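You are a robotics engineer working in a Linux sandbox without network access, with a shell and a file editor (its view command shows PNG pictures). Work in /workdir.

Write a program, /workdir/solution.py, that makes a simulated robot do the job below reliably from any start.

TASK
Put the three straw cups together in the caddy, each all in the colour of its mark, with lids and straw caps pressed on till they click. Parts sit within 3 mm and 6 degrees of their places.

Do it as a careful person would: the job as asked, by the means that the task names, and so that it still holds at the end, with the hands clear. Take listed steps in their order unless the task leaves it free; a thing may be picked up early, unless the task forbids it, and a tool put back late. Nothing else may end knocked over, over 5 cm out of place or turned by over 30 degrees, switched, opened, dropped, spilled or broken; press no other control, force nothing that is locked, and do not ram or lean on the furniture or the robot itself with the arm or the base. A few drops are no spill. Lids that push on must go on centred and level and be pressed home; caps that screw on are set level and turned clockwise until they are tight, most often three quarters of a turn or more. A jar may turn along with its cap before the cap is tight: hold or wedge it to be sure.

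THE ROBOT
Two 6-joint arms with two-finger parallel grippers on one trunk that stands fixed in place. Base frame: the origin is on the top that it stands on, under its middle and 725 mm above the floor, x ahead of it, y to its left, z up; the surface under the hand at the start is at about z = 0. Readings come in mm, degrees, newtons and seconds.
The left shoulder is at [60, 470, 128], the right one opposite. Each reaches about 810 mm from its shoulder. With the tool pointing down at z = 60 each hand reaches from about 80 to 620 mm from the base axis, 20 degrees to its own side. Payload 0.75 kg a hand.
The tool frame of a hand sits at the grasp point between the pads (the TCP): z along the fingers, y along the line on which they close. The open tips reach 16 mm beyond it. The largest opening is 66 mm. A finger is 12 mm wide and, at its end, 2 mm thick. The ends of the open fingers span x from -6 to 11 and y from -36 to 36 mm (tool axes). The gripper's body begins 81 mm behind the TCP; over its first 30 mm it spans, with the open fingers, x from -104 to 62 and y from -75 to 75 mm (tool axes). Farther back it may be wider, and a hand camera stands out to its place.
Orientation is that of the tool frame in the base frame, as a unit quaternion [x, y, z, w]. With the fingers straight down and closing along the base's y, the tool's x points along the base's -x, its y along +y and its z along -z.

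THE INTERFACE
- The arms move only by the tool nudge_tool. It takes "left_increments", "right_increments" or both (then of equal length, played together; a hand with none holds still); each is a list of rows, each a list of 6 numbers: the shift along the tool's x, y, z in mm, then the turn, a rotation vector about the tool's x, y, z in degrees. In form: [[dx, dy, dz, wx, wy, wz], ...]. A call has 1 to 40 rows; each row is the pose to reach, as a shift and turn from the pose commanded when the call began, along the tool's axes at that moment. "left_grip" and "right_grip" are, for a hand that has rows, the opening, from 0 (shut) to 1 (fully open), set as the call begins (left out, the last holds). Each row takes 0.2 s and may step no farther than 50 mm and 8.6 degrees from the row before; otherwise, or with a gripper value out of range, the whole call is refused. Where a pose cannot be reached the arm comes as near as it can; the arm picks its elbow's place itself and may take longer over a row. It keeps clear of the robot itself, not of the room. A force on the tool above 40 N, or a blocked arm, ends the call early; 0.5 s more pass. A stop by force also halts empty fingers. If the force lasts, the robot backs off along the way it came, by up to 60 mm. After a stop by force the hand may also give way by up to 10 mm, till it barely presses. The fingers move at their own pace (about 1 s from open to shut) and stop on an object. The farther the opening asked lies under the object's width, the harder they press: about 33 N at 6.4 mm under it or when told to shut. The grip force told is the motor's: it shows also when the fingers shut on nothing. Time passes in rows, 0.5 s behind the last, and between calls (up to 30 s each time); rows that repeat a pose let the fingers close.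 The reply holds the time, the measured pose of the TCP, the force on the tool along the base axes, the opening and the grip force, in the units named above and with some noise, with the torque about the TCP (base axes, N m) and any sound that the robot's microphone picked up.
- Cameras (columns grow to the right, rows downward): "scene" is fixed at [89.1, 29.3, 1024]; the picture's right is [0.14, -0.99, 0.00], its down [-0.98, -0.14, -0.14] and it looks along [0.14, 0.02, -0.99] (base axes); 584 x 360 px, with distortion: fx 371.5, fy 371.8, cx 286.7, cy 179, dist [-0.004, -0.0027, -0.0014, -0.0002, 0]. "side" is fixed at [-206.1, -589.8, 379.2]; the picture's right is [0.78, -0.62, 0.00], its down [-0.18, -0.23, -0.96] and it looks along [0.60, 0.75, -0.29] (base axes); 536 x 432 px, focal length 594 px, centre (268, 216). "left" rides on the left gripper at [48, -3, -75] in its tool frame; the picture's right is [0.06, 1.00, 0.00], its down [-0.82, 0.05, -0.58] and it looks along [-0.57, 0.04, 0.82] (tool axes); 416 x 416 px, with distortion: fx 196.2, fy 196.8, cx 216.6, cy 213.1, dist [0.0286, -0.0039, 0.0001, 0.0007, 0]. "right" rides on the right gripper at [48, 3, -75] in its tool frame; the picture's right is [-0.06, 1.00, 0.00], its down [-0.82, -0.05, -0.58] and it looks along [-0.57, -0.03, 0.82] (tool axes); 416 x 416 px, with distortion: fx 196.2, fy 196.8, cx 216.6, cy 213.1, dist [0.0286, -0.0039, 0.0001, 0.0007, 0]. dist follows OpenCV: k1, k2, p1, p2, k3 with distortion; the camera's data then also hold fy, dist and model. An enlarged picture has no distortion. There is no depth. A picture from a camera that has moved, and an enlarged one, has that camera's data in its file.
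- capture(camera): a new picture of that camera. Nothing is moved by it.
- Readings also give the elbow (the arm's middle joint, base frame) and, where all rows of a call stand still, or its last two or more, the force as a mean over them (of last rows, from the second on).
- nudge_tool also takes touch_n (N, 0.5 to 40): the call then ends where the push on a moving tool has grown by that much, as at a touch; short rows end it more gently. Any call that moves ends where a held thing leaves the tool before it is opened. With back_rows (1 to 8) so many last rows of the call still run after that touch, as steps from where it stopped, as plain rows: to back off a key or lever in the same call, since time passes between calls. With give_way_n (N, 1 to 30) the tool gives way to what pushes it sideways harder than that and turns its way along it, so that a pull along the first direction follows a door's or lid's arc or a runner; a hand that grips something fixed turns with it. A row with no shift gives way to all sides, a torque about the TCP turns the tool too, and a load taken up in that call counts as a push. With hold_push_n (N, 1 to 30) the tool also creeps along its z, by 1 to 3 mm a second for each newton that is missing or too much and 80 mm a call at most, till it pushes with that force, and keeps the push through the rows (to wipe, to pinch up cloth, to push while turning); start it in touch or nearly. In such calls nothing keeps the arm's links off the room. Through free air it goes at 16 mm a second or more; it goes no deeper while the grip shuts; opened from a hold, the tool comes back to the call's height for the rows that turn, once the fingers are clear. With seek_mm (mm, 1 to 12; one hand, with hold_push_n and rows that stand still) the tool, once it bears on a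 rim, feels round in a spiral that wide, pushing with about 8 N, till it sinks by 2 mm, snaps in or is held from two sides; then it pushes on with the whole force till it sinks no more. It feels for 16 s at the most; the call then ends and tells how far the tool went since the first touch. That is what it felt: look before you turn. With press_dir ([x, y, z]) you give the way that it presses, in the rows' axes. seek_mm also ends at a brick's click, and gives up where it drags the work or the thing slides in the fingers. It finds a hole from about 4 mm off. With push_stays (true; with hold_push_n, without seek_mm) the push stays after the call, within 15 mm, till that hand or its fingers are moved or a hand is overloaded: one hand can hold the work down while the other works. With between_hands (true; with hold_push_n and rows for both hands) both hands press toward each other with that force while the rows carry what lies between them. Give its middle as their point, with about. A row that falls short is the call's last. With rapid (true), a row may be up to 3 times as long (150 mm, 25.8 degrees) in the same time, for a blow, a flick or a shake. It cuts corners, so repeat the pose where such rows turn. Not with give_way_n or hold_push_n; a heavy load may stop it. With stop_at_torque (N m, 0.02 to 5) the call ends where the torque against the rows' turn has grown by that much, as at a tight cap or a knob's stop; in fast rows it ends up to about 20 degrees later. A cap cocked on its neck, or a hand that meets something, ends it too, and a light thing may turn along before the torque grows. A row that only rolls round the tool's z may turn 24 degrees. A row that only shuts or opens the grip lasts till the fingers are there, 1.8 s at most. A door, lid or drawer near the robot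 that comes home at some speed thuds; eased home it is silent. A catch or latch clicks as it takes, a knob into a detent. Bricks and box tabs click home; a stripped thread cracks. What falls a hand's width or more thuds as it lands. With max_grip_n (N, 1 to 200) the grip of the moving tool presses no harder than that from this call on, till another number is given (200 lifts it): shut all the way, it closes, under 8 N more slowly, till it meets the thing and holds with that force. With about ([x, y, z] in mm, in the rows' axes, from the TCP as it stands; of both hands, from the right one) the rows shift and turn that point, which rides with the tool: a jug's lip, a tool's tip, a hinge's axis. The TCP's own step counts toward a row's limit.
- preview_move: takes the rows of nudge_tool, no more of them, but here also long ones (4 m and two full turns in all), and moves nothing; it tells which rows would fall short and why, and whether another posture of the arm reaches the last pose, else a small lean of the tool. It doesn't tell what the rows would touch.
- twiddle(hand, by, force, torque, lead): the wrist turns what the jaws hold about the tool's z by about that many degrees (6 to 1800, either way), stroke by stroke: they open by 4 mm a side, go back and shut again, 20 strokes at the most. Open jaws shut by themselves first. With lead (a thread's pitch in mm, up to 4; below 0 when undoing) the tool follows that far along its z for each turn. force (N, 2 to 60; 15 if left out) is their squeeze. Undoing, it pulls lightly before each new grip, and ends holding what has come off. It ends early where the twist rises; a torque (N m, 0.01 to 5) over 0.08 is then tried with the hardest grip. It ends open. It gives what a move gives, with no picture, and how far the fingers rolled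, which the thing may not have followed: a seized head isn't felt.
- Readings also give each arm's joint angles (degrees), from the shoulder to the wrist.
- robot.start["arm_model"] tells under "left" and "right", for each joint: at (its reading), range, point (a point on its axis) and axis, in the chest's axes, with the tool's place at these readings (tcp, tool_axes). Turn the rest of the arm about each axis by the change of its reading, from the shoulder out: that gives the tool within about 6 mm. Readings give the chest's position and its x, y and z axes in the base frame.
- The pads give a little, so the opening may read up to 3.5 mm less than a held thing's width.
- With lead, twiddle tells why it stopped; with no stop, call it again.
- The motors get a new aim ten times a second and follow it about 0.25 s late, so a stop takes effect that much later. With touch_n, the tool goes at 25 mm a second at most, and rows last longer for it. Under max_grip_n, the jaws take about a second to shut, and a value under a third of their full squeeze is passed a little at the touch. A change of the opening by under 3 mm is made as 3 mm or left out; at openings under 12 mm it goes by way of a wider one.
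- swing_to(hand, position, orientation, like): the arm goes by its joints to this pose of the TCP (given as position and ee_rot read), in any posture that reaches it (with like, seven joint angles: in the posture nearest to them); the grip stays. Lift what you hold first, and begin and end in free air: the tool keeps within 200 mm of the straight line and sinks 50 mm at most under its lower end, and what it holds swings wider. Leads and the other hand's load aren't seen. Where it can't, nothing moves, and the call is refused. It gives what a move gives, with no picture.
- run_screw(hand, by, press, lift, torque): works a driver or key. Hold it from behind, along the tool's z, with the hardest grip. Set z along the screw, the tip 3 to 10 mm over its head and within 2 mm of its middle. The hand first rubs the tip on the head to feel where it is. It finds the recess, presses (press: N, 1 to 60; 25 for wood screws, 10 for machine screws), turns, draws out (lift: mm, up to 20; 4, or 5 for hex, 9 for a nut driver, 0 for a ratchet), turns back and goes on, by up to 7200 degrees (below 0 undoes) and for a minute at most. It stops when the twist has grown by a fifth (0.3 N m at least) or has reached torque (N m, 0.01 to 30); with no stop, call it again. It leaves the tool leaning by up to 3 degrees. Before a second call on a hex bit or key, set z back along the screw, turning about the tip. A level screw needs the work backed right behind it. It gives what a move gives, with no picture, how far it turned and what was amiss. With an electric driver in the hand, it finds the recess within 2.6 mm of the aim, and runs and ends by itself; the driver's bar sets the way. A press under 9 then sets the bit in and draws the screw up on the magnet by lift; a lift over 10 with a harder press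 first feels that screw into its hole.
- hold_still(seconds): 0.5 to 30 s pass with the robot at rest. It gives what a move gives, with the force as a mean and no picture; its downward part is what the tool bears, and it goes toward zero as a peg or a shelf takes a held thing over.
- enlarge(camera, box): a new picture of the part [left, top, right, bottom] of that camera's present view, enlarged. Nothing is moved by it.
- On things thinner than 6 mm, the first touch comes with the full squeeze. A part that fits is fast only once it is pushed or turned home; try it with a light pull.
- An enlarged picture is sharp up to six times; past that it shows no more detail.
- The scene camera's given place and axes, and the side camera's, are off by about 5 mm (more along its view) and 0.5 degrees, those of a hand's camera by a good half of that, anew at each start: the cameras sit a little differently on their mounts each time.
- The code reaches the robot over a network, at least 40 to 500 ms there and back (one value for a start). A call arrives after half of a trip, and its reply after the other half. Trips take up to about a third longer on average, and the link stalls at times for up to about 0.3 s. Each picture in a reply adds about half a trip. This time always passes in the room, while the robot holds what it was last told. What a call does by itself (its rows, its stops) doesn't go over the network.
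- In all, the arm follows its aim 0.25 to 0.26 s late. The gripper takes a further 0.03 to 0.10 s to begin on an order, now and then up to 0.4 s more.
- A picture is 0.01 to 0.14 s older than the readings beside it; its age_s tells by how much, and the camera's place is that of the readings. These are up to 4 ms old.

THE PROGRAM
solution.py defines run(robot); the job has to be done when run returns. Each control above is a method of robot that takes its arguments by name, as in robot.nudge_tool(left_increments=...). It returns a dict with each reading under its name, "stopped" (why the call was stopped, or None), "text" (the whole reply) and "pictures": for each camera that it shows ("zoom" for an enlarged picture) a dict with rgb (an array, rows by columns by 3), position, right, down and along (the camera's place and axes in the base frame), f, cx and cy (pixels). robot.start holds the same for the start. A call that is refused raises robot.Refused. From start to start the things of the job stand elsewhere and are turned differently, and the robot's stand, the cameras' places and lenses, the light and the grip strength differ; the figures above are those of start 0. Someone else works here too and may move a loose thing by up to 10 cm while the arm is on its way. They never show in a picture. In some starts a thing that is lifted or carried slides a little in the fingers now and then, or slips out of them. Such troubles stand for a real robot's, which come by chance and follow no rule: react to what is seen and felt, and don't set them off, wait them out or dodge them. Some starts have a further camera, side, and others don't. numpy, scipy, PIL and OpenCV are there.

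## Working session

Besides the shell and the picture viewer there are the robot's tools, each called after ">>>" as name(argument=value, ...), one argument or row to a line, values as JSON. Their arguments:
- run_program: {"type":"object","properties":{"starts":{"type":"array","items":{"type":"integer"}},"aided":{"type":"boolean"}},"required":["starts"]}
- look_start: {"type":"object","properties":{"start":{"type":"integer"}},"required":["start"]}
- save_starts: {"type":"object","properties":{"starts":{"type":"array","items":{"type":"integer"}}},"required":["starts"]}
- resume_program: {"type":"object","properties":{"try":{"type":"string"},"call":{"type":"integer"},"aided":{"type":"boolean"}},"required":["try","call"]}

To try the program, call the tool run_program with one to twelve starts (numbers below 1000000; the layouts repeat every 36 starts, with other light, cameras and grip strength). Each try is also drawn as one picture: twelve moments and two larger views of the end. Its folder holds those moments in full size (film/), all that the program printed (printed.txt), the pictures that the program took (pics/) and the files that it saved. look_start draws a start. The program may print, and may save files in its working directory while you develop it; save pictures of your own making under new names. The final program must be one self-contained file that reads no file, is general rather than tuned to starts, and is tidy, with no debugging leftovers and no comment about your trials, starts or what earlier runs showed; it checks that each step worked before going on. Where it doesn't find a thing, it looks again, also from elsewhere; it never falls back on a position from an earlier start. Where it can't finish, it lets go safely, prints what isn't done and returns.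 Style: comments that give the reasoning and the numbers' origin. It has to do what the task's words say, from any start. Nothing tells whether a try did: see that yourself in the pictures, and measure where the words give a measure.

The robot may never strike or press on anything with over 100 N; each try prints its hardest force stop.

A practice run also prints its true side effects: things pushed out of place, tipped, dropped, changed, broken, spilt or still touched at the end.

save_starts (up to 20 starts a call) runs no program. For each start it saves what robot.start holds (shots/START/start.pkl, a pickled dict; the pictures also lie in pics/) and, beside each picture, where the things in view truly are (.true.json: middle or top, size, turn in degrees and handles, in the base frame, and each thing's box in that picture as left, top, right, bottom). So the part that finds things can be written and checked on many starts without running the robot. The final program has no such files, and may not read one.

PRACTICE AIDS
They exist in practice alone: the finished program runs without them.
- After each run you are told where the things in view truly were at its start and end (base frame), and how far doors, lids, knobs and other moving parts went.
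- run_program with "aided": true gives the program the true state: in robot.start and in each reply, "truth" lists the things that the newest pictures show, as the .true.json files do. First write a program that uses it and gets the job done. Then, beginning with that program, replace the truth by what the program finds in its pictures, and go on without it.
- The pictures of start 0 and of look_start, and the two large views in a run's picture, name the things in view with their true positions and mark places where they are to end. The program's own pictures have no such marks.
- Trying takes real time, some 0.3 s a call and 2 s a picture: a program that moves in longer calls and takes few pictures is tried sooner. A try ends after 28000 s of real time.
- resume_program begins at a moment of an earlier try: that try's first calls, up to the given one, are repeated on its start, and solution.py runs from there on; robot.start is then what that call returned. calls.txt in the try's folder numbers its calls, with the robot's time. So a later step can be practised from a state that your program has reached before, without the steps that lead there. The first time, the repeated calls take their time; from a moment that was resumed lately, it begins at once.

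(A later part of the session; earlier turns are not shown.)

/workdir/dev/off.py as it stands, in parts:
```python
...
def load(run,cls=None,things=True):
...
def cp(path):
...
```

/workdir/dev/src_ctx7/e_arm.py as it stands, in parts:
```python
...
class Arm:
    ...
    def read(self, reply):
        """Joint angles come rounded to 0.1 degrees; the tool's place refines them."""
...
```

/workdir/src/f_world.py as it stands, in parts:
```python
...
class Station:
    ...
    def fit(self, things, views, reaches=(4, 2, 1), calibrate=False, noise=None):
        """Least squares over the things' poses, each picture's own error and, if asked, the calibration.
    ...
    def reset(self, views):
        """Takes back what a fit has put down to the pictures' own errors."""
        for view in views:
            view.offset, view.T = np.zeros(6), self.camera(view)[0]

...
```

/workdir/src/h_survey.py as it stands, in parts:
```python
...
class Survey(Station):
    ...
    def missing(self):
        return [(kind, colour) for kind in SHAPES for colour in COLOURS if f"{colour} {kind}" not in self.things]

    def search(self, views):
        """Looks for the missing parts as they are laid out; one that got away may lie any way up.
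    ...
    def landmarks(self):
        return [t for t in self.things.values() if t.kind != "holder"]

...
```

```bash
cd /workdir && grep -n "found\|survey\|TROUBLE\|inspected" runs/019_start30/dbg.txt | head -40; grep -n "found\|survey\|TROUBLE\|inspected" runs/019_start32/dbg.txt | head -20;  grep -n "found\|survey\|TROUBLE\|inspected" runs/024_start40/dbg.txt | head -20
```

```text
1:  found green beaker 0.53 [200.31 -81.62  43.9 ] [-0.  0.  1.]
2:  found purple beaker 0.56 [444.96 178.37  43.9 ] [-0. -0.  1.]
3:  found yellow beaker 0.89 [359.12 147.5   43.9 ] [0. 0. 1.]
4:  found green lid 0.70 [100.01 108.68  10.49] [0. 0. 1.]
5:  found purple lid 0.93 [  80.17 -133.62   10.5 ] [ 0. -0.  1.]
6:  found yellow lid 0.96 [215.62  88.66  10.5 ] [0. 0. 1.]
7:  found green straw 0.74 [ 249.63 -313.65   74.99] [-0.01  0.01  1.  ]
8:  found purple straw 0.71 [ 166.24 -368.54   74.99] [-0.    0.02  1.  ]
9:  found yellow straw 0.51 [ 208.22 -340.82   74.99] [-0.01  0.01  1.  ]
10:  found green cap 0.72 [ 325.73 -298.82    8.5 ] [0.85 0.52 0.  ]
11:  found purple cap 0.79 [ 380.22 -389.73    8.5 ] [-0.91  0.42 -0.  ]
12:  found yellow cap 0.71 [ 166.83 -202.94    8.5 ] [0.95 0.32 0.  ]
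41:  found green beaker 0.45 [92.86 99.84 43.87] [-0.  0.  1.]
63:== survey call 41 t 82.5 cpu 18 wall 100 MB 357
68:!! TROUBLE the green beaker is not where it was
83:  found green beaker 0.55 [152.29 160.8   43.89] [-0. -0.  1.]
84:  found green lid 0.68 [211.56 -89.97  10.5 ] [ 0. -0.  1.]
364:!! TROUBLE not where it was: yellow straw
451:!! TROUBLE the yellow cap lies the other way round
1:  found green beaker 0.62 [191.85 204.79  43.9 ] [-0. -0.  1.]
2:  found purple beaker 0.53 [459.41 129.85  43.91] [-0. -0.  1.]
3:  found yellow beaker 0.92 [299.85 179.92  43.92] [ 0. -0.  1.]
4:  found green lid 0.95 [ 159.71 -136.01   10.48] [ 0. -0.  1.]
5:  found purple lid 0.90 [ 456.83 -161.99   10.49] [ 0. -0.  1.]
6:  found yellow lid 0.96 [433.85 227.17  10.49] [ 0. -0.  1.]
7:  found green straw 0.87 [ 298.61 -320.39   74.96] [-0.02  0.03  1.  ]
8:  found purple straw 0.76 [ 198.21 -308.75   74.99] [-0.    0.01  1.  ]
9:  found yellow straw 0.72 [ 248.52 -314.86   75.  ] [-0.01  0.01  1.  ]
10:  found green cap 0.98 [ 224.69 -172.31    8.5 ] [0.13 0.99 0.  ]
11:  found purple cap 0.86 [ 472.79 -149.37    8.5 ] [-0.56  0.83  0.  ]
12:  found yellow cap 0.80 [ 392.75 -232.24    8.49] [0.99 0.15 0.  ]
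41:  found purple cap 0.88 [ 469.95 -153.97    8.51] [-0.69  0.72  0.  ]
63:== survey call 48 t 101.0 cpu 27 wall 135 MB 416
330:!! TROUBLE not where it was: purple cap
337:  found purple cap 0.76 [154.88 102.22   8.49] [ 0.99 -0.14  0.  ]
1:  found green beaker 0.74 [232.31  84.1   43.89] [-0. -0.  1.]
2:  found purple beaker 0.96 [354.81 302.25  43.9 ] [-0.  0.  1.]
3:  found yellow beaker 0.96 [ 99.18 331.63  43.9 ] [-0.  0.  1.]
4:  found green lid 0.92 [248.4  300.42  10.5 ] [0. 0. 1.]
5:  found purple lid 0.93 [150.9  217.01  10.5 ] [0. 0. 1.]
6:  found yellow lid 0.93 [ 185.47 -145.28   10.5 ] [0. 0. 1.]
7:  found green straw 0.82 [ 369.65 -188.71   74.97] [-0.03  0.01  1.  ]
8:  found purple straw 0.81 [ 268.35 -185.93   74.98] [-0.02  0.01  1.  ]
9:  found green cap 0.73 [107.74 119.9    8.5 ] [ 0.97 -0.26  0.  ]
10:  found purple cap 0.89 [ 427.33 -209.73    8.5 ] [ 0.22 -0.98  0.  ]
11:  found yellow cap 0.82 [119.4   28.45   8.5 ] [ 1.   -0.05  0.  ]
40:  found yellow straw 0.64 [ 310.92 -186.9    75.01] [-0.  0.  1.]
62:== survey call 41 t 87.7 cpu 23 wall 138 MB 359
222:!! TROUBLE the purple lid is not where it was
232:  found purple lid 0.71 [ 85.32 221.33  10.5 ] [ 0. -0.  1.]
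265:  inspected yellow straw [ 348.76 -194.41   15.  ] ([ 310.19 -186.71   75.89] [-0.01  0.    1.  ])
```

```bash
cd /workdir && cat > dev/t53.py <<'EOF'
exec(open('/workdir/dev/off.py').read())
import os
for run in sys.argv[1:]:
    st0,views=load(run)
    cps=sorted(glob.glob(f'/workdir/runs/{run}/cp_*.pkl'),key=lambda f:int(f.split('_')[-1][:-4])); st=cp(cps[0])
    tiles=[];hand=[]
    for k in range(1,30):
        v=views[k]
        if v.camera=='scene' and not hand: tiles.append(v)
        elif v.camera!='scene': hand.append(v)
        else: break
    all_=dict(st.things); fix=st.fixtures
    st.things={'caddy':all_['caddy']}; st.lost={}; st.fixtures=st.fixtures[:3]; st.reset(tiles)
    print(run,len(tiles),len(hand)); st.search(tiles)
    st.fixtures=fix; print(' second',st.missing())
    st.fit(st.landmarks(),tiles+hand[:14],(2,))
    print([(t.name,round(t.match,2)) for t in st.landmarks()])
    st.search(tiles+hand[:14])
EOF
python3 dev/t53.py 019_start30 019_start32 024_start40
```

```text
019_start30 6 14
  found green beaker 0.8494499523505986 [91.19 99.67 43.9 ] [-0. -0.  1.]
  found purple beaker 0.9281572684341547 [445.21 174.92  43.9 ] [0. 0. 1.]
  found yellow beaker 0.937007874015748 [359.35 143.67  43.91] [ 0. -0.  1.]
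  found green lid 0.9120879120879121 [211.33 -89.92  10.5 ] [0. 0. 1.]
  found purple lid 0.9259259259259259 [  79.51 -138.13   10.51] [-0.  0.  1.]
  found yellow lid 0.9615384615384616 [215.17  84.73  10.51] [-0. -0.  1.]
  found green straw 0.8436610638163984 [ 250.78 -318.92   74.99] [-0.01  0.01  1.  ]
  found purple straw 0.8541666666666666 [ 167.14 -374.01   75.  ] [-0.01  0.01  1.  ]
  found green cap 0.9545454545454546 [ 326.45 -303.45    8.5 ] [0.86 0.51 0.  ]
  found purple cap 0.936 [ 383.73 -395.74    8.5 ] [ 0.91 -0.41 -0.  ]
  found yellow cap 0.9545454545454546 [ 164.79 -208.12    8.5 ] [-0.97 -0.25 -0.  ]
  found yellow straw 0.7202680810834422 [ 208.88 -346.33   74.99] [-0.01  0.01  1.  ]
 second []
[('caddy', np.float64(0.95)), ('green beaker', np.float64(0.92)), ('purple beaker', np.float64(0.97)), ('yellow beaker', np.float64(0.93)), ('green lid', np.float64(0.95)), ('purple lid', np.float64(0.89)), ('yellow lid', np.float64(0.95)), ('green straw', np.float64(0.88)), ('purple straw', np.float64(0.87)), ('green cap', np.float64(0.94)), ('purple cap', np.float64(0.85)), ('yellow cap', np.float64(0.87)), ('yellow straw', np.float64(0.77))]
019_start32 12 14
  found green beaker 0.7872322547352977 [190.75 205.23  43.91] [-0. -0.  1.]
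  found yellow beaker 0.983739837398374 [299.05 179.44  43.93] [ 0. -0.  1.]
  found green lid 0.9459459459459459 [ 156.71 -135.51   10.49] [ 0. -0.  1.]
  found purple lid 0.8492647058823529 [ 454.74 -164.83   10.5 ] [ 0. -0.  1.]
  found yellow lid 0.9615384615384616 [433.56 225.63  10.52] [-0. -0.  1.]
  found green straw 0.9165911873181661 [ 294.41 -322.35   74.98] [-0.02  0.02  1.  ]
  found purple straw 0.8816958884708583 [ 193.93 -310.46   74.98] [-0.01  0.02  1.  ]
  found yellow straw 0.7973219295120637 [ 243.98 -315.73   74.99] [-0.01  0.    1.  ]
  found green cap 0.9777777777777777 [ 221.82 -173.41    8.49] [ 0.16  0.99 -0.  ]
  found purple cap 0.9540229885057471 [155.18 102.16   8.49] [ 0.99 -0.14  0.  ]
  found yellow cap 0.8626373626373627 [ 389.96 -235.09    8.49] [0.99 0.14 0.  ]
 second [('beaker', 'purple')]
[('caddy', np.float64(0.92)), ('green beaker', np.float64(0.93)), ('yellow beaker', np.float64(0.98)), ('green lid', np.float64(0.94)), ('purple lid', np.float64(0.85)), ('yellow lid', np.float64(0.68)), ('green straw', np.float64(0.82)), ('purple straw', np.float64(0.88)), ('yellow straw', np.float64(0.73)), ('green cap', np.float64(0.99)), ('purple cap', np.float64(0.97)), ('yellow cap', np.float64(0.83))]
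  found purple beaker 0.9462556965030701 [454.09 129.15  43.89] [ 0. -0.  1.]
024_start40 6 14
  found green beaker 0.792792869943113 [228.21  85.4   43.9 ] [ 0. -0.  1.]
  found purple beaker 0.9591836734693877 [353.18 302.82  43.9 ] [0. 0. 1.]
  found yellow beaker 0.9591836734693877 [ 97.54 335.24  43.91] [0. 0. 1.]
  found green lid 0.92 [246.49 302.37  10.5 ] [0. 0. 1.]
  found purple lid 0.9259259259259259 [147.87 219.77  10.5 ] [0. 0. 1.]
  found yellow lid 0.9259259259259259 [ 178.39 -143.5    10.5 ] [-0.  0.  1.]
  found green straw 0.828627833740457 [ 362.5  -189.1    74.97] [-0.03  0.01  1.  ]
  found purple straw 0.8118465232259747 [ 261.27 -185.34   74.98] [-0.02  0.01  1.  ]
  found green cap 0.7833333333333333 [103.62 122.83   8.5 ] [ 0.96 -0.27  0.  ]
  found purple cap 0.8795854373333546 [ 419.27 -210.34    8.5 ] [ 0.19 -0.98  0.  ]
  found yellow cap 0.8222222222222222 [114.23  31.1    8.5 ] [ 1.   -0.05  0.  ]
 second [('straw', 'yellow')]
[('caddy', np.float64(0.86)), ('green beaker', np.float64(0.9)), ('purple beaker', np.float64(0.99)), ('yellow beaker', np.float64(0.99)), ('green lid', np.float64(0.88)), ('purple lid', np.float64(0.91)), ('yellow lid', np.float64(0.82)), ('green straw', np.float64(0.92)), ('purple straw', np.float64(0.87)), ('green cap', np.float64(0.91)), ('purple cap', np.float64(0.79)), ('yellow cap', np.float64(0.84))]
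  found yellow straw 0.638110076700795 [ 310.73 -186.85   75.01] [-0.  0.  1.]
```

```bash
cd /workdir && python3 final.py && wc -l solution.py && grep -n "DBG\|GONE\|open(\|pickle\|truth" solution.py; sed -n 1,60p solution.py
```

```text
unused local edges {'colour', 'eye'}
unused names {'_'}
unused defs {'run'}
unused attrs set()
undefined set()
2528 lines
2527 solution.py
"""Puts the three straw cups together in the caddy: beakers first, then lids, straws and caps.

The arms' readings are off by millimetres and degrees, while the parts' chamfers take in only about 3 mm.
So the work is done by eye:

1. The outlines of the known shapes are fitted to the pictures, and arms and cameras are calibrated on them.
2. For each part an arm and a grasp are chosen that have room both where it lies and where it belongs.
3. The part is measured in the hand together with its base (the part that takes it), centred, lowered, pressed
   till it clicks if it is a lid or a cap, let go and measured once more.
4. After any trouble the hands are cleared, everything is looked for anew, and the work goes on.

A thing's `match` is the share of its outline that lies on edges in the pictures: over 0.7 in plain view,
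about 0.5 in glare or against its own colour, and near 0 if it is not there.
"""
import collections
import contextlib
import itertools

import cv2
import numpy as np
from scipy import ndimage
from scipy.spatial import ConvexHull, cKDTree
from scipy.spatial.transform import Rotation

COLOURS = ("green", "purple", "yellow")
SIDES = ("left", "right")
UP = np.array([0.0, 0.0, 1.0])
DEG = np.pi / 180


# ---------------------------------------------------------------- poses
# A pose is a 4 x 4 matrix in the base frame; lengths are mm, angles radians.

def unit(v):
    v = np.asarray(v, float)
    return v / np.maximum(np.linalg.norm(v, axis=-1, keepdims=True), 1e-12)


def rot(vector):
    return cv2.Rodrigues(np.array(vector, float))[0]


def rotvec(R):
    return Rotation.from_matrix(R).as_rotvec()


def pose(p=(0, 0, 0), R=None):
    T = np.eye(4)
    T[:3, 3] = p
    if R is not None:
        T[:3, :3] = R
    return T


def inv(T):
    return pose(-T[:3, :3].T @ T[:3, 3], T[:3, :3].T)


def apply(T, X):
    return np.asarray(X, float) @ T[:3, :3].T + T[:3, 3]
```

>>> run_program(
  starts=[110,123,134,147,160,176],
)

```text
start 110: the program ran to its end; ended at 778 s after 478 calls; force stops 0; side effects: none; picture: runs/025_start110/film.png
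truly, at the start (base frame, mm): cup caddy middle [378.0, -84.0, 16.0], turned -93.0 degrees; green beaker middle [295.0, 98.0, 44.0], turned 2.0 degrees; green straw middle [381.0, -326.0, 75.0], turned 1.0 degrees; purple beaker middle [442.0, 101.0, 44.0], turned -112.0 degrees; purple straw middle [281.0, -327.0, 75.0], turned 1.0 degrees; yellow beaker middle [132.0, 28.0, 44.0], turned 19.0 degrees; yellow straw middle [331.0, -327.0, 75.0], turned 1.0 degrees; green beaker lid middle [77.0, -302.0, 11.0], turned 4.0 degrees; green straw cap middle [209.0, -87.0, 9.0], turned 83.0 degrees; purple beaker lid middle [208.0, -239.0, 11.0], turned 149.0 degrees; purple straw cap middle [466.0, -79.0, 9.0], turned 2.0 degrees; yellow beaker lid middle [367.0, 217.0, 11.0], turned 131.0 degrees; yellow straw cap middle [255.0, -105.0, 9.0], turned -127.0 degrees; straw holder middle [331.0, -327.0, 16.0], turned 1.0 degrees; straw cup leaflet middle [609.0, -89.0, 133.0], turned -91.0 degrees; golden toast stick middle [245.0, -445.0, 18.0], turned -86.0 degrees
truly, at the end (base frame, mm): cup caddy middle [378.0, -84.0, 16.0], turned -93.0 degrees; green beaker middle [389.0, -3.0, 54.0], turned -94.0 degrees; green straw middle [388.0, -2.0, 84.0], turned -43.0 degrees; purple beaker middle [384.0, -84.0, 54.0], turned -88.0 degrees; purple straw middle [383.0, -84.0, 84.0], turned 18.0 degrees; yellow beaker middle [379.0, -166.0, 54.0], turned -29.0 degrees; yellow straw middle [380.0, -166.0, 84.0], turned 15.0 degrees; green beaker lid middle [389.0, -3.0, 102.0], turned 107.0 degrees; green straw cap middle [389.0, -3.0, 154.0], turned -172.0 degrees; purple beaker lid middle [384.0, -84.0, 102.0], turned 145.0 degrees; purple straw cap middle [383.0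, -84.0, 154.0], turned -148.0 degrees; yellow beaker lid middle [379.0, -166.0, 102.0], turned 46.0 degrees; yellow straw cap middle [380.0, -166.0, 154.0], turned -172.0 degrees; sugared toast stick middle [305.0, -445.0, 18.0], turned -95.0 degrees; golden toast stick middle [245.0, -445.0, 18.0], turned -86.0 degrees; syrup tub middle [370.0, -445.0, 22.0], turned -90.0 degrees
All three cups are together in the caddy.

start 123: the program ran to its end; ended at 784 s after 494 calls; force stops 0; side effects: none; picture: runs/025_start123/film.png
truly, at the start (base frame, mm): cup caddy middle [343.0, 134.0, 16.0], turned -86.0 degrees; green beaker middle [396.0, 390.0, 44.0], turned 70.0 degrees; green straw middle [395.0, -181.0, 75.0], turned -6.0 degrees; purple beaker middle [238.0, 404.0, 44.0], turned -86.0 degrees; purple straw middle [296.0, -171.0, 75.0], turned -6.0 degrees; yellow beaker middle [87.0, 146.0, 44.0], turned 20.0 degrees; yellow straw middle [346.0, -176.0, 75.0], turned -6.0 degrees; green beaker lid middle [172.0, 273.0, 11.0], turned -28.0 degrees; green straw cap middle [443.0, 46.0, 9.0], turned -88.0 degrees; purple beaker lid middle [193.0, -95.0, 11.0], turned -105.0 degrees; purple straw cap middle [297.0, -45.0, 9.0], turned -8.0 degrees; yellow beaker lid middle [114.0, 49.0, 11.0], turned -62.0 degrees; yellow straw cap middle [243.0, -3.0, 9.0], turned 42.0 degrees; straw holder middle [346.0, -176.0, 16.0], turned -6.0 degrees; straw cup leaflet middle [597.0, 7.0, 133.0], turned -89.0 degrees; syrup tub middle [370.0, -295.0, 22.0], turned -90.0 degrees
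truly, at the end (base frame, mm): cup caddy middle [343.0, 134.0, 16.0], turned -86.0 degrees; green beaker middle [344.0, 217.0, 54.0], turned 71.0 degrees; green straw middle [343.0, 217.0, 84.0], turned 29.0 degrees; purple beaker middle [349.0, 134.0, 54.0], turned -74.0 degrees; purple straw middle [349.0, 135.0, 84.0], turned 31.0 degrees; yellow beaker middle [354.0, 52.0, 54.0], turned -60.0 degrees; yellow straw middle [354.0, 52.0, 84.0], turned 10.0 degrees; green beaker lid middle [344.0, 217.0, 102.0], turned -38.0 degrees; green straw cap middle [343.0, 217.0, 154.0], turned 146.0 degrees; purple beaker lid middle [349.0, 134.0, 102.0], turned -34.0 degrees; purple straw cap middle [349.0, 134.0, 154.0], turned 156.0 degrees; yellow beaker lid middle [354.0, 52.0, 102.0], turned 143.0 degrees; yellow straw cap middle [354.0, 52.0, 154.0], turned -135.0 degrees; red pizza box front wall middle [320.0, -476.0, 2.0], turned to -0.0 degrees (shut 90.0, open 0.0); red pizza box middle [320.0, -583.0, 2.0], turned -180.0 degrees; red pizza box wall top middle [320.0, -447.0, 2.0], turned to -0.0 degrees (shut 90.0, open 0.0)
truly, parts that move: red pizza box front wall turns from 90 (shut) to 0 (open) degrees: -0 at the start, -0 to -0 on the way, -0 at the end; red pizza box wall top turns from 90 (shut) to 0 (open) degrees: -0 at the start, -0 to -0 on the way, -0 at the end
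All three cups are together in the caddy.

start 134: the program ran to its end; ended at 770 s after 535 calls; force stops 0; side effects: none; picture: runs/025_start134/film.png
truly, at the start (base frame, mm): cup caddy middle [354.0, -12.0, 16.0], turned -78.0 degrees; green beaker middle [309.0, 315.0, 44.0], turned -44.0 degrees; green straw middle [442.0, -289.0, 75.0], turned -5.0 degrees; purple beaker middle [415.0, 210.0, 44.0], turned 32.0 degrees; purple straw middle [342.0, -281.0, 75.0], turned -5.0 degrees; yellow beaker middle [198.0, 303.0, 44.0], turned -164.0 degrees; yellow straw middle [392.0, -285.0, 75.0], turned -5.0 degrees; green beaker lid middle [150.0, -8.0, 11.0], turned 85.0 degrees; green straw cap middle [482.0, -94.0, 9.0], turned 5.0 degrees; purple beaker lid middle [223.0, -90.0, 11.0], turned -90.0 degrees; purple straw cap middle [406.0, -219.0, 9.0], turned -75.0 degrees; yellow beaker lid middle [317.0, 201.0, 11.0], turned -83.0 degrees; yellow straw cap middle [257.0, -188.0, 9.0], turned 176.0 degrees; straw holder middle [392.0, -285.0, 16.0], turned -5.0 degrees; syrup tub middle [370.0, -395.0, 22.0], turned -90.0 degrees; sugared toast stick middle [305.0, -395.0, 18.0], turned -95.0 degrees
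truly, at the end (base frame, mm): cup caddy middle [354.0, -12.0, 16.0], turned -78.0 degrees; green beaker middle [343.0, 70.0, 54.0], turned -46.0 degrees; green straw middle [343.0, 71.0, 84.0], turned -62.0 degrees; purple beaker middle [359.0, -10.0, 54.0], turned -54.0 degrees; purple straw middle [358.0, -11.0, 84.0], turned 25.0 degrees; yellow beaker middle [377.0, -91.0, 54.0], turned 108.0 degrees; yellow straw middle [377.0, -91.0, 84.0], turned -6.0 degrees; green beaker lid middle [343.0, 70.0, 102.0], turned -70.0 degrees; green straw cap middle [343.0, 70.0, 154.0], turned 159.0 degrees; purple beaker lid middle [359.0, -10.0, 102.0], turned -81.0 degrees; purple straw cap middle [359.0, -10.0, 154.0], turned -154.0 degrees; yellow beaker lid middle [377.0, -91.0, 102.0], turned -13.0 degrees; yellow straw cap middle [379.0, -91.0, 154.0], turned -170.0 degrees; red pizza box inner wall middle [320.0, -519.0, 2.0], turned to 0.0 degrees (shut 90.0, open 0.0); red pizza box wall top middle [320.0, -547.0, 2.0], turned to -0.0 degrees (shut 90.0, open 0.0); red pizza box front wall middle [320.0, -576.0, 2.0], turned to -0.0 degrees (shut 90.0, open 0.0)
truly, parts that move: red pizza box inner wall turns from 90 (shut) to 0 (open) degrees: 0 at the start, 0 to 0 on the way, 0 at the end; red pizza box wall top turns from 90 (shut) to 0 (open) degrees: -0 at the start, -0 to -0 on the way, -0 at the end; red pizza box front wall turns from 90 (shut) to 0 (open) degrees: -0 at the start, -0 to -0 on the way, -0 at the end
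Trouble: the green lid is not where it was
Trouble: the green lid is not where it was
All three cups are together in the caddy.

start 147: the program ran to its end; ended at 770 s after 496 calls; force stops 0; side effects: none; picture: runs/025_start147/film.png
truly, at the start (base frame, mm): cup caddy middle [343.0, -43.0, 16.0], turned -93.0 degrees; green beaker middle [294.0, 351.0, 44.0], turned 95.0 degrees; green straw middle [366.0, -290.0, 75.0], turned -2.0 degrees; purple beaker middle [442.0, 183.0, 44.0], turned -173.0 degrees; purple straw middle [266.0, -287.0, 75.0], turned -2.0 degrees; yellow beaker middle [250.0, 191.0, 44.0], turned -93.0 degrees; yellow straw middle [316.0, -288.0, 75.0], turned -2.0 degrees; green beaker lid middle [182.0, -28.0, 11.0], turned -167.0 degrees; green straw cap middle [365.0, -226.0, 9.0], turned -179.0 degrees; purple beaker lid middle [346.0, 225.0, 11.0], turned 55.0 degrees; purple straw cap middle [435.0, -44.0, 9.0], turned 61.0 degrees; yellow beaker lid middle [164.0, -193.0, 11.0], turned -106.0 degrees; yellow straw cap middle [444.0, -89.0, 9.0], turned 70.0 degrees; straw holder middle [316.0, -288.0, 16.0], turned -2.0 degrees; straw cup leaflet middle [596.0, -19.0, 133.0], turned -90.0 degrees; syrup tub middle [370.0, -395.0, 22.0], turned -90.0 degrees
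truly, at the end (base frame, mm): cup caddy middle [343.0, -43.0, 16.0], turned -93.0 degrees; green beaker middle [354.0, 39.0, 54.0], turned 95.0 degrees; green straw middle [353.0, 38.0, 84.0], turned -73.0 degrees; purple beaker middle [348.0, -44.0, 54.0], turned 100.0 degrees; purple straw middle [348.0, -44.0, 84.0], turned 7.0 degrees; yellow beaker middle [345.0, -125.0, 54.0], turned -34.0 degrees; yellow straw middle [344.0, -125.0, 84.0], turned 10.0 degrees; green beaker lid middle [354.0, 39.0, 102.0], turned -167.0 degrees; green straw cap middle [353.0, 39.0, 154.0], turned 135.0 degrees; purple beaker lid middle [348.0, -44.0, 102.0], turned -12.0 degrees; purple straw cap middle [348.0, -44.0, 154.0], turned -158.0 degrees; yellow beaker lid middle [345.0, -125.0, 102.0], turned -108.0 degrees; yellow straw cap middle [345.0, -125.0, 154.0], turned -179.0 degrees; red pizza box inner wall middle [320.0, -519.0, 2.0], turned to 0.0 degrees (shut 90.0, open 0.0); red pizza box wall top middle [320.0, -547.0, 2.0], turned to -0.0 degrees (shut 90.0, open 0.0); red pizza box front wall middle [320.0, -576.0, 2.0], turned to -0.0 degrees (shut 90.0, open 0.0)
truly, parts that move: red pizza box inner wall turns from 90 (shut) to 0 (open) degrees: 0 at the start, 0 to 0 on the way, 0 at the end; red pizza box wall top turns from 90 (shut) to 0 (open) degrees: -0 at the start, -0 to -0 on the way, -0 at the end; red pizza box front wall turns from 90 (shut) to 0 (open) degrees: -0 at the start, -0 to -0 on the way, -0 at the end
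All three cups are together in the caddy.

start 160: the program ran to its end; ended at 774 s after 492 calls; force stops 0; side effects: none; picture: runs/025_start160/film.png
truly, at the start (base frame, mm): cup caddy middle [318.0, 64.0, 16.0], turned -87.0 degrees; green beaker middle [181.0, 264.0, 44.0], turned 36.0 degrees; green straw middle [427.0, -172.0, 75.0], turned -2.0 degrees; purple beaker middle [431.0, 120.0, 44.0], turned -105.0 degrees; purple straw middle [327.0, -169.0, 75.0], turned -2.0 degrees; yellow beaker middle [404.0, 303.0, 44.0], turned -4.0 degrees; yellow straw middle [377.0, -171.0, 75.0], turned -2.0 degrees; green beaker lid middle [167.0, 15.0, 11.0], turned 73.0 degrees; green straw cap middle [438.0, -102.0, 9.0], turned -76.0 degrees; purple beaker lid middle [220.0, -180.0, 11.0], turned 160.0 degrees; purple straw cap middle [313.0, -294.0, 9.0], turned -138.0 degrees; yellow beaker lid middle [165.0, 125.0, 11.0], turned -88.0 degrees; yellow straw cap middle [426.0, -37.0, 9.0], turned 136.0 degrees; straw holder middle [377.0, -171.0, 16.0], turned -2.0 degrees; straw cup leaflet middle [613.0, 20.0, 133.0], turned -91.0 degrees; sugared toast stick middle [305.0, -395.0, 18.0], turned -95.0 degrees
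truly, at the end (base frame, mm): cup caddy middle [318.0, 64.0, 16.0], turned -87.0 degrees; green beaker middle [320.0, 146.0, 54.0], turned 36.0 degrees; green straw middle [320.0, 146.0, 84.0], turned 29.0 degrees; purple beaker middle [323.0, 64.0, 54.0], turned -32.0 degrees; purple straw middle [323.0, 64.0, 84.0], turned -3.0 degrees; yellow beaker middle [327.0, -17.0, 54.0], turned -4.0 degrees; yellow straw middle [327.0, -16.0, 84.0], turned -2.0 degrees; green beaker lid middle [320.0, 146.0, 102.0], turned 73.0 degrees; green straw cap middle [320.0, 146.0, 154.0], turned 124.0 degrees; purple beaker lid middle [323.0, 64.0, 102.0], turned -78.0 degrees; purple straw cap middle [323.0, 64.0, 154.0], turned 158.0 degrees; yellow beaker lid middle [327.0, -17.0, 102.0], turned -88.0 degrees; yellow straw cap middle [328.0, -17.0, 154.0], turned -73.0 degrees; red pizza box inner wall middle [320.0, -519.0, 2.0], turned to 0.0 degrees (shut 90.0, open 0.0); red pizza box wall top middle [320.0, -547.0, 2.0], turned to -0.0 degrees (shut 90.0, open 0.0); red pizza box front wall middle [320.0, -576.0, 2.0], turned to -0.0 degrees (shut 90.0, open 0.0)
truly, parts that move: red pizza box inner wall turns from 90 (shut) to 0 (open) degrees: 0 at the start, 0 to 0 on the way, 0 at the end; red pizza box wall top turns from 90 (shut) to 0 (open) degrees: -0 at the start, -0 to -0 on the way, -0 at the end; red pizza box front wall turns from 90 (shut) to 0 (open) degrees: -0 at the start, -0 to -0 on the way, -0 at the end
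Trouble: the green cap is not where it was
Trouble: the yellow cap lies the other way round
All three cups are together in the caddy.

start 176: the program ran to its end; ended at 913 s after 449 calls; force stops 0; side effects: none; picture: runs/025_start176/film.png
truly, at the start (base frame, mm): cup caddy middle [334.0, -52.0, 16.0], turned -81.0 degrees; green beaker middle [192.0, 202.0, 44.0], turned -80.0 degrees; green straw middle [296.0, -321.0, 75.0], turned -6.0 degrees; purple beaker middle [454.0, 127.0, 44.0], turned 104.0 degrees; purple straw middle [197.0, -311.0, 75.0], turned -6.0 degrees; yellow beaker middle [300.0, 177.0, 44.0], turned 95.0 degrees; yellow straw middle [247.0, -316.0, 75.0], turned -6.0 degrees; green beaker lid middle [159.0, -137.0, 11.0], turned 8.0 degrees; green straw cap middle [224.0, -175.0, 9.0], turned 82.0 degrees; purple beaker lid middle [455.0, -165.0, 11.0], turned 103.0 degrees; purple straw cap middle [157.0, 99.0, 9.0], turned -9.0 degrees; yellow beaker lid middle [433.0, 223.0, 11.0], turned -110.0 degrees; yellow straw cap middle [391.0, -235.0, 9.0], turned 7.0 degrees; straw holder middle [247.0, -316.0, 16.0], turned -6.0 degrees; straw cup leaflet middle [611.0, -40.0, 133.0], turned -92.0 degrees; sugared toast stick middle [305.0, -445.0, 18.0], turned -95.0 degrees
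truly, at the end (base frame, mm): cup caddy middle [334.0, -52.0, 16.0], turned -81.0 degrees; green beaker middle [329.0, 31.0, 54.0], turned -80.0 degrees; green straw middle [328.0, 30.0, 84.0], turned -82.0 degrees; purple beaker middle [340.0, -51.0, 54.0], turned 20.0 degrees; purple straw middle [341.0, -52.0, 84.0], turned 31.0 degrees; yellow beaker middle [353.0, -132.0, 54.0], turned 154.0 degrees; yellow straw middle [353.0, -132.0, 84.0], turned 32.0 degrees; green beaker lid middle [329.0, 31.0, 102.0], turned 20.0 degrees; green straw cap middle [328.0, 30.0, 154.0], turned -176.0 degrees; purple beaker lid middle [340.0, -51.0, 102.0], turned -64.0 degrees; purple straw cap middle [341.0, -51.0, 154.0], turned 173.0 degrees; yellow beaker lid middle [353.0, -132.0, 102.0], turned 166.0 degrees; yellow straw cap middle [353.0, -132.0, 154.0], turned -180.0 degrees; sugared toast stick middle [305.0, -445.0, 18.0], turned -95.0 degrees; golden toast stick middle [245.0, -445.0, 18.0], turned -86.0 degrees; syrup tub middle [370.0, -445.0, 22.0], turned -90.0 degrees
All three cups are together in the caddy.
```

View /workdir/runs/025_start134/film.png

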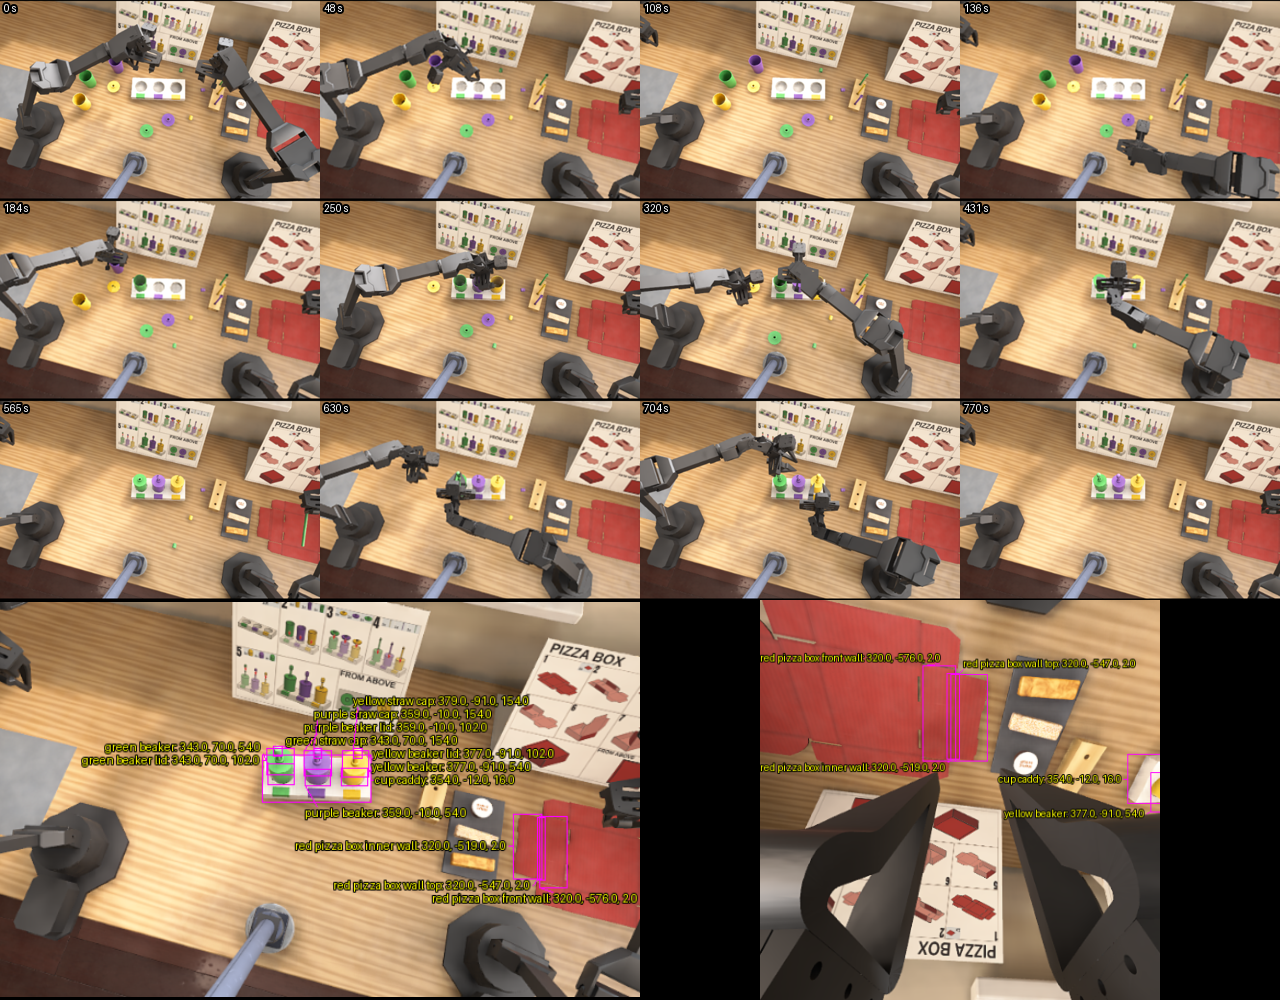

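>>> run_program(
  starts=[189,203,221,238,282,309],
)

```text
start 189: the program ran to its end; ended at 704 s after 477 calls; force stops 0; side effects: none; picture: runs/026_start189/film.png
truly, at the start (base frame, mm): cup caddy middle [400.0, 87.0, 16.0], turned -95.0 degrees; green beaker middle [260.0, 212.0, 44.0], turned 87.0 degrees; green straw middle [448.0, -190.0, 75.0], turned -8.0 degrees; purple beaker middle [362.0, 297.0, 44.0], turned 74.0 degrees; purple straw middle [349.0, -175.0, 75.0], turned -8.0 degrees; yellow beaker middle [62.0, 106.0, 44.0], turned -163.0 degrees; yellow straw middle [398.0, -182.0, 75.0], turned -8.0 degrees; green beaker lid middle [227.0, -10.0, 11.0], turned -62.0 degrees; green straw cap middle [170.0, -107.0, 9.0], turned -41.0 degrees; purple beaker lid middle [187.0, 82.0, 11.0], turned -96.0 degrees; purple straw cap middle [459.0, -91.0, 9.0], turned -70.0 degrees; yellow beaker lid middle [165.0, 340.0, 11.0], turned 169.0 degrees; yellow straw cap middle [254.0, -91.0, 9.0], turned 64.0 degrees; red pizza box back wall middle [320.0, -691.0, 2.0], turned to -0.0 degrees (shut 90.0, open 0.0); red pizza box left back ear middle [422.0, -690.0, 2.0], turned to 0.0 degrees (shut 90.0, open 0.0); red pizza box middle [320.0, -583.0, 2.0], turned -180.0 degrees
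truly, at the end (base frame, mm): cup caddy middle [400.0, 87.0, 16.0], turned -95.0 degrees; green beaker middle [413.0, 168.0, 54.0], turned 87.0 degrees; green straw middle [413.0, 168.0, 84.0], turned -52.0 degrees; purple beaker middle [405.0, 87.0, 54.0], turned -24.0 degrees; purple straw middle [406.0, 87.0, 84.0], turned 27.0 degrees; yellow beaker middle [399.0, 5.0, 54.0], turned -42.0 degrees; yellow straw middle [398.0, 5.0, 84.0], turned -8.0 degrees; green beaker lid middle [413.0, 168.0, 102.0], turned -69.0 degrees; green straw cap middle [413.0, 168.0, 154.0], turned -170.0 degrees; purple beaker lid middle [405.0, 87.0, 102.0], turned -103.0 degrees; purple straw cap middle [406.0, 87.0, 154.0], turned -169.0 degrees; yellow beaker lid middle [399.0, 5.0, 102.0], turned -4.0 degrees; yellow straw cap middle [399.0, 5.0, 154.0], turned 178.0 degrees; red pizza box front wall middle [320.0, -476.0, 2.0], turned to -0.0 degrees (shut 90.0, open 0.0); red pizza box middle [320.0, -583.0, 2.0], turned -180.0 degrees; red pizza box wall top middle [320.0, -447.0, 2.0], turned to -0.0 degrees (shut 90.0, open 0.0)
truly, parts that move: red pizza box back wall turns from 90 (shut) to 0 (open) degrees: -0 at the start, -0 to -0 on the way, -0 at the end; red pizza box left back ear turns from 90 (shut) to 0 (open) degrees: 0 at the start, 0 to 0 on the way, 0 at the end; red pizza box front wall turns from 90 (shut) to 0 (open) degrees: -0 at the start, -0 to -0 on the way, -0 at the end; red pizza box wall top turns from 90 (shut) to 0 (open) degrees: -0 at the start, -0 to -0 on the way, -0 at the end
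All three cups are together in the caddy.

start 203: the program ran to its end; ended at 769 s after 495 calls; force stops 0; side effects: none; picture: runs/026_start203/film.png
truly, at the start (base frame, mm): cup caddy middle [323.0, 38.0, 16.0], turned 85.0 degrees; green beaker middle [415.0, 222.0, 44.0], turned -89.0 degrees; green straw middle [387.0, -158.0, 75.0], turned -11.0 degrees; purple beaker middle [296.0, 263.0, 44.0], turned -125.0 degrees; purple straw middle [289.0, -138.0, 75.0], turned -11.0 degrees; yellow beaker middle [133.0, 291.0, 44.0], turned 120.0 degrees; yellow straw middle [338.0, -148.0, 75.0], turned -11.0 degrees; green beaker lid middle [205.0, -129.0, 11.0], turned 22.0 degrees; green straw cap middle [468.0, 50.0, 9.0], turned -45.0 degrees; purple beaker lid middle [167.0, 95.0, 11.0], turned 49.0 degrees; purple straw cap middle [138.0, -39.0, 9.0], turned -169.0 degrees; yellow beaker lid middle [145.0, 196.0, 11.0], turned -113.0 degrees; yellow straw cap middle [454.0, 132.0, 9.0], turned 33.0 degrees; straw holder middle [338.0, -148.0, 16.0], turned -11.0 degrees; straw cup leaflet middle [606.0, 120.0, 133.0], turned -88.0 degrees; syrup tub middle [370.0, -295.0, 22.0], turned -90.0 degrees
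truly, at the end (base frame, mm): cup caddy middle [323.0, 38.0, 16.0], turned 85.0 degrees; green beaker middle [311.0, -42.0, 54.0], turned -178.0 degrees; green straw middle [311.0, -42.0, 84.0], turned -132.0 degrees; purple beaker middle [316.0, 39.0, 54.0], turned 113.0 degrees; purple straw middle [316.0, 39.0, 84.0], turned -12.0 degrees; yellow beaker middle [324.0, 121.0, 54.0], turned 1.0 degrees; yellow straw middle [323.0, 120.0, 84.0], turned 7.0 degrees; green beaker lid middle [311.0, -42.0, 102.0], turned 82.0 degrees; green straw cap middle [310.0, -42.0, 154.0], turned -166.0 degrees; purple beaker lid middle [316.0, 39.0, 102.0], turned 49.0 degrees; purple straw cap middle [316.0, 39.0, 154.0], turned 173.0 degrees; yellow beaker lid middle [324.0, 121.0, 102.0], turned -52.0 degrees; yellow straw cap middle [323.0, 120.0, 154.0], turned 147.0 degrees; red pizza box front wall middle [320.0, -476.0, 2.0], turned to -0.0 degrees (shut 90.0, open 0.0); red pizza box middle [320.0, -583.0, 2.0], turned -180.0 degrees; red pizza box wall top middle [320.0, -447.0, 2.0], turned to -0.0 degrees (shut 90.0, open 0.0)
truly, parts that move: red pizza box front wall turns from 90 (shut) to 0 (open) degrees: -0 at the start, -0 to -0 on the way, -0 at the end; red pizza box wall top turns from 90 (shut) to 0 (open) degrees: -0 at the start, -0 to -0 on the way, -0 at the end; red pizza box right front ear turns from 90 (shut) to 0 (open) degrees: -0 at the start, -0 to -0 on the way, -0 at the end
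All three cups are together in the caddy.

start 221: the program ran to its end; ended at 758 s after 490 calls; force stops 0; side effects: none; picture: runs/026_start221/film.png
truly, at the start (base frame, mm): cup caddy middle [395.0, 143.0, 16.0], turned -97.0 degrees; green beaker middle [340.0, 390.0, 44.0], turned -174.0 degrees; green straw middle [368.0, -119.0, 75.0], turned -20.0 degrees; purple beaker middle [99.0, 257.0, 44.0], turned 67.0 degrees; purple straw middle [274.0, -85.0, 75.0], turned -20.0 degrees; yellow beaker middle [251.0, 332.0, 44.0], turned 112.0 degrees; yellow straw middle [321.0, -102.0, 75.0], turned -20.0 degrees; green beaker lid middle [92.0, 81.0, 11.0], turned -107.0 degrees; green straw cap middle [259.0, 207.0, 9.0], turned -89.0 degrees; purple beaker lid middle [179.0, 105.0, 11.0], turned 88.0 degrees; purple straw cap middle [81.0, -21.0, 9.0], turned 152.0 degrees; yellow beaker lid middle [276.0, 25.0, 11.0], turned -67.0 degrees; yellow straw cap middle [466.0, -22.0, 9.0], turned -98.0 degrees; straw holder middle [321.0, -102.0, 16.0], turned -20.0 degrees; sugared toast stick middle [305.0, -295.0, 18.0], turned -95.0 degrees; golden toast stick middle [245.0, -295.0, 18.0], turned -86.0 degrees
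truly, at the end (base frame, mm): cup caddy middle [395.0, 143.0, 16.0], turned -97.0 degrees; green beaker middle [410.0, 224.0, 54.0], turned 55.0 degrees; green straw middle [410.0, 224.0, 84.0], turned -102.0 degrees; purple beaker middle [400.0, 143.0, 54.0], turned 68.0 degrees; purple straw middle [400.0, 142.0, 84.0], turned 18.0 degrees; yellow beaker middle [391.0, 61.0, 54.0], turned 159.0 degrees; yellow straw middle [390.0, 61.0, 84.0], turned 8.0 degrees; green beaker lid middle [410.0, 224.0, 102.0], turned 73.0 degrees; green straw cap middle [410.0, 224.0, 154.0], turned -178.0 degrees; purple beaker lid middle [400.0, 143.0, 102.0], turned 89.0 degrees; purple straw cap middle [400.0, 143.0, 154.0], turned 146.0 degrees; yellow beaker lid middle [391.0, 61.0, 102.0], turned -69.0 degrees; yellow straw cap middle [391.0, 61.0, 154.0], turned -148.0 degrees; red pizza box front wall middle [320.0, -476.0, 2.0], turned to -0.0 degrees (shut 90.0, open 0.0); red pizza box middle [320.0, -583.0, 2.0], turned -180.0 degrees; red pizza box wall top middle [320.0, -447.0, 2.0], turned to -0.0 degrees (shut 90.0, open 0.0)
truly, parts that move: red pizza box inner wall turns from 90 (shut) to 0 (open) degrees: 0 at the start, 0 to 0 on the way, 0 at the end; red pizza box front wall turns from 90 (shut) to 0 (open) degrees: -0 at the start, -0 to -0 on the way, -0 at the end; red pizza box wall top turns from 90 (shut) to 0 (open) degrees: -0 at the start, -0 to -0 on the way, -0 at the end; red pizza box right front ear turns from 90 (shut) to 0 (open) degrees: -0 at the start, -0 to -0 on the way, -0 at the end
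Trouble: the purple cap is not where it was
All three cups are together in the caddy.

start 238: the program ran to its end; ended at 797 s after 503 calls; force stops 0; side effects: none; picture: runs/026_start238/film.png
truly, at the start (base frame, mm): cup caddy middle [336.0, -104.0, 16.0], turned -87.0 degrees; green beaker middle [316.0, 78.0, 44.0], turned 168.0 degrees; green straw middle [439.0, -307.0, 75.0], turned 33.0 degrees; purple beaker middle [196.0, 21.0, 44.0], turned 80.0 degrees; purple straw middle [355.0, -361.0, 75.0], turned 33.0 degrees; yellow beaker middle [331.0, 259.0, 44.0], turned -74.0 degrees; yellow straw middle [397.0, -334.0, 75.0], turned 33.0 degrees; green beaker lid middle [234.0, -70.0, 11.0], turned -87.0 degrees; green straw cap middle [436.0, -76.0, 9.0], turned 152.0 degrees; purple beaker lid middle [130.0, -195.0, 11.0], turned -94.0 degrees; purple straw cap middle [189.0, -308.0, 9.0], turned -25.0 degrees; yellow beaker lid middle [100.0, -81.0, 11.0], turned 37.0 degrees; yellow straw cap middle [248.0, -158.0, 9.0], turned 82.0 degrees; straw holder middle [397.0, -334.0, 16.0], turned 33.0 degrees; golden toast stick middle [245.0, -495.0, 18.0], turned -86.0 degrees; sugared toast stick middle [305.0, -495.0, 18.0], turned -95.0 degrees
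truly, at the end (base frame, mm): cup caddy middle [336.0, -104.0, 16.0], turned -87.0 degrees; green beaker middle [338.0, -23.0, 54.0], turned 59.0 degrees; green straw middle [339.0, -23.0, 84.0], turned -29.0 degrees; purple beaker middle [342.0, -104.0, 54.0], turned 152.0 degrees; purple straw middle [342.0, -104.0, 84.0], turned -27.0 degrees; yellow beaker middle [346.0, -186.0, 54.0], turned -15.0 degrees; yellow straw middle [346.0, -186.0, 84.0], turned -13.0 degrees; green beaker lid middle [338.0, -23.0, 102.0], turned -88.0 degrees; green straw cap middle [339.0, -23.0, 154.0], turned 146.0 degrees; purple beaker lid middle [342.0, -104.0, 102.0], turned -82.0 degrees; purple straw cap middle [342.0, -104.0, 154.0], turned -168.0 degrees; yellow beaker lid middle [346.0, -186.0, 102.0], turned -60.0 degrees; yellow straw cap middle [346.0, -186.0, 154.0], turned -144.0 degrees; sugared toast stick middle [305.0, -495.0, 18.0], turned -95.0 degrees; golden toast stick middle [245.0, -495.0, 18.0], turned -86.0 degrees; syrup tub middle [370.0, -495.0, 22.0], turned -90.0 degrees
All three cups are together in the caddy.

start 282: the program ran to its end; ended at 705 s after 454 calls; force stops 0; side effects: none; picture: runs/026_start282/film.png
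truly, at the start (base frame, mm): cup caddy middle [377.0, -104.0, 16.0], turned -83.0 degrees; green beaker middle [89.0, 100.0, 44.0], turned -164.0 degrees; green straw middle [248.0, -318.0, 75.0], turned 33.0 degrees; purple beaker middle [442.0, 174.0, 44.0], turned -179.0 degrees; purple straw middle [164.0, -372.0, 75.0], turned 33.0 degrees; yellow beaker middle [356.0, 143.0, 44.0], turned 179.0 degrees; yellow straw middle [206.0, -345.0, 75.0], turned 33.0 degrees; green beaker lid middle [209.0, -89.0, 11.0], turned -90.0 degrees; green straw cap middle [323.0, -303.0, 9.0], turned 28.0 degrees; purple beaker lid middle [77.0, -137.0, 11.0], turned -179.0 degrees; purple straw cap middle [377.0, -393.0, 9.0], turned 155.0 degrees; yellow beaker lid middle [212.0, 84.0, 11.0], turned -108.0 degrees; yellow straw cap middle [162.0, -207.0, 9.0], turned -167.0 degrees; syrup tub middle [370.0, -495.0, 22.0], turned -90.0 degrees; sugared toast stick middle [305.0, -495.0, 18.0], turned -95.0 degrees; serving slate middle [310.0, -495.0, 4.0], turned -90.0 degrees
truly, at the end (base frame, mm): cup caddy middle [377.0, -104.0, 16.0], turned -83.0 degrees; green beaker middle [373.0, -22.0, 54.0], turned -104.0 degrees; green straw middle [372.0, -23.0, 84.0], turned -98.0 degrees; purple beaker middle [383.0, -103.0, 54.0], turned -108.0 degrees; purple straw middle [382.0, -103.0, 84.0], turned -105.0 degrees; yellow beaker middle [392.0, -185.0, 54.0], turned -147.0 degrees; yellow straw middle [391.0, -185.0, 84.0], turned -30.0 degrees; green beaker lid middle [373.0, -22.0, 102.0], turned -90.0 degrees; green straw cap middle [372.0, -23.0, 154.0], turned 179.0 degrees; purple beaker lid middle [383.0, -103.0, 102.0], turned -178.0 degrees; purple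 straw cap middle [383.0, -103.0, 154.0], turned 173.0 degrees; yellow beaker lid middle [392.0, -185.0, 102.0], turned -168.0 degrees; yellow straw cap middle [392.0, -185.0, 154.0], turned -179.0 degrees; sugared toast stick middle [305.0, -495.0, 18.0], turned -95.0 degrees; golden toast stick middle [245.0, -495.0, 18.0], turned -86.0 degrees; syrup tub middle [370.0, -495.0, 22.0], turned -90.0 degrees
Trouble: the green beaker is not where it was
All three cups are together in the caddy.

start 309: the program ran to its end; ended at 863 s after 509 calls; force stops 0; side effects: none; picture: runs/026_start309/film.png
truly, at the start (base frame, mm): cup caddy middle [317.0, 79.0, 16.0], turned -78.0 degrees; green beaker middle [335.0, 330.0, 44.0], turned -97.0 degrees; green straw middle [343.0, -172.0, 75.0], turned -11.0 degrees; purple beaker middle [245.0, 305.0, 44.0], turned 12.0 degrees; purple straw middle [245.0, -153.0, 75.0], turned -11.0 degrees; yellow beaker middle [447.0, 210.0, 44.0], turned -150.0 degrees; yellow straw middle [294.0, -163.0, 75.0], turned -11.0 degrees; green beaker lid middle [145.0, -73.0, 11.0], turned 24.0 degrees; green straw cap middle [432.0, -29.0, 9.0], turned -13.0 degrees; purple beaker lid middle [102.0, 87.0, 11.0], turned 65.0 degrees; purple straw cap middle [175.0, 88.0, 9.0], turned -177.0 degrees; yellow beaker lid middle [138.0, 247.0, 11.0], turned 20.0 degrees; yellow straw cap middle [462.0, 48.0, 9.0], turned -13.0 degrees; straw holder middle [294.0, -163.0, 16.0], turned -11.0 degrees; sugared toast stick middle [305.0, -295.0, 18.0], turned -95.0 degrees; golden toast stick middle [245.0, -295.0, 18.0], turned -86.0 degrees
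truly, at the end (base frame, mm): cup caddy middle [317.0, 79.0, 16.0], turned -78.0 degrees; green beaker middle [306.0, 161.0, 54.0], turned -109.0 degrees; green straw middle [306.0, 161.0, 84.0], turned 24.0 degrees; purple beaker middle [322.0, 81.0, 54.0], turned 83.0 degrees; purple straw middle [322.0, 81.0, 84.0], turned -1.0 degrees; yellow beaker middle [338.0, 1.0, 54.0], turned 138.0 degrees; yellow straw middle [338.0, 1.0, 84.0], turned 0.0 degrees; green beaker lid middle [306.0, 161.0, 102.0], turned 156.0 degrees; green straw cap middle [306.0, 161.0, 154.0], turned -177.0 degrees; purple beaker lid middle [322.0, 81.0, 102.0], turned -92.0 degrees; purple straw cap middle [322.0, 81.0, 154.0], turned -167.0 degrees; yellow beaker lid middle [338.0, 1.0, 102.0], turned -76.0 degrees; yellow straw cap middle [338.0, 1.0, 154.0], turned 159.0 degrees; red pizza box front wall middle [320.0, -476.0, 2.0], turned to -0.0 degrees (shut 90.0, open 0.0); red pizza box middle [320.0, -583.0, 2.0], turned -180.0 degrees; red pizza box wall top middle [320.0, -447.0, 2.0], turned to -0.0 degrees (shut 90.0, open 0.0)
truly, parts that move: red pizza box front wall turns from 90 (shut) to 0 (open) degrees: -0 at the start, -0 to -0 on the way, -0 at the end; red pizza box wall top turns from 90 (shut) to 0 (open) degrees: -0 at the start, -0 to -0 on the way, -0 at the end; red pizza box right front ear turns from 90 (shut) to 0 (open) degrees: -0 at the start, -0 to -0 on the way, -0 at the end
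All three cups are together in the caddy.
```

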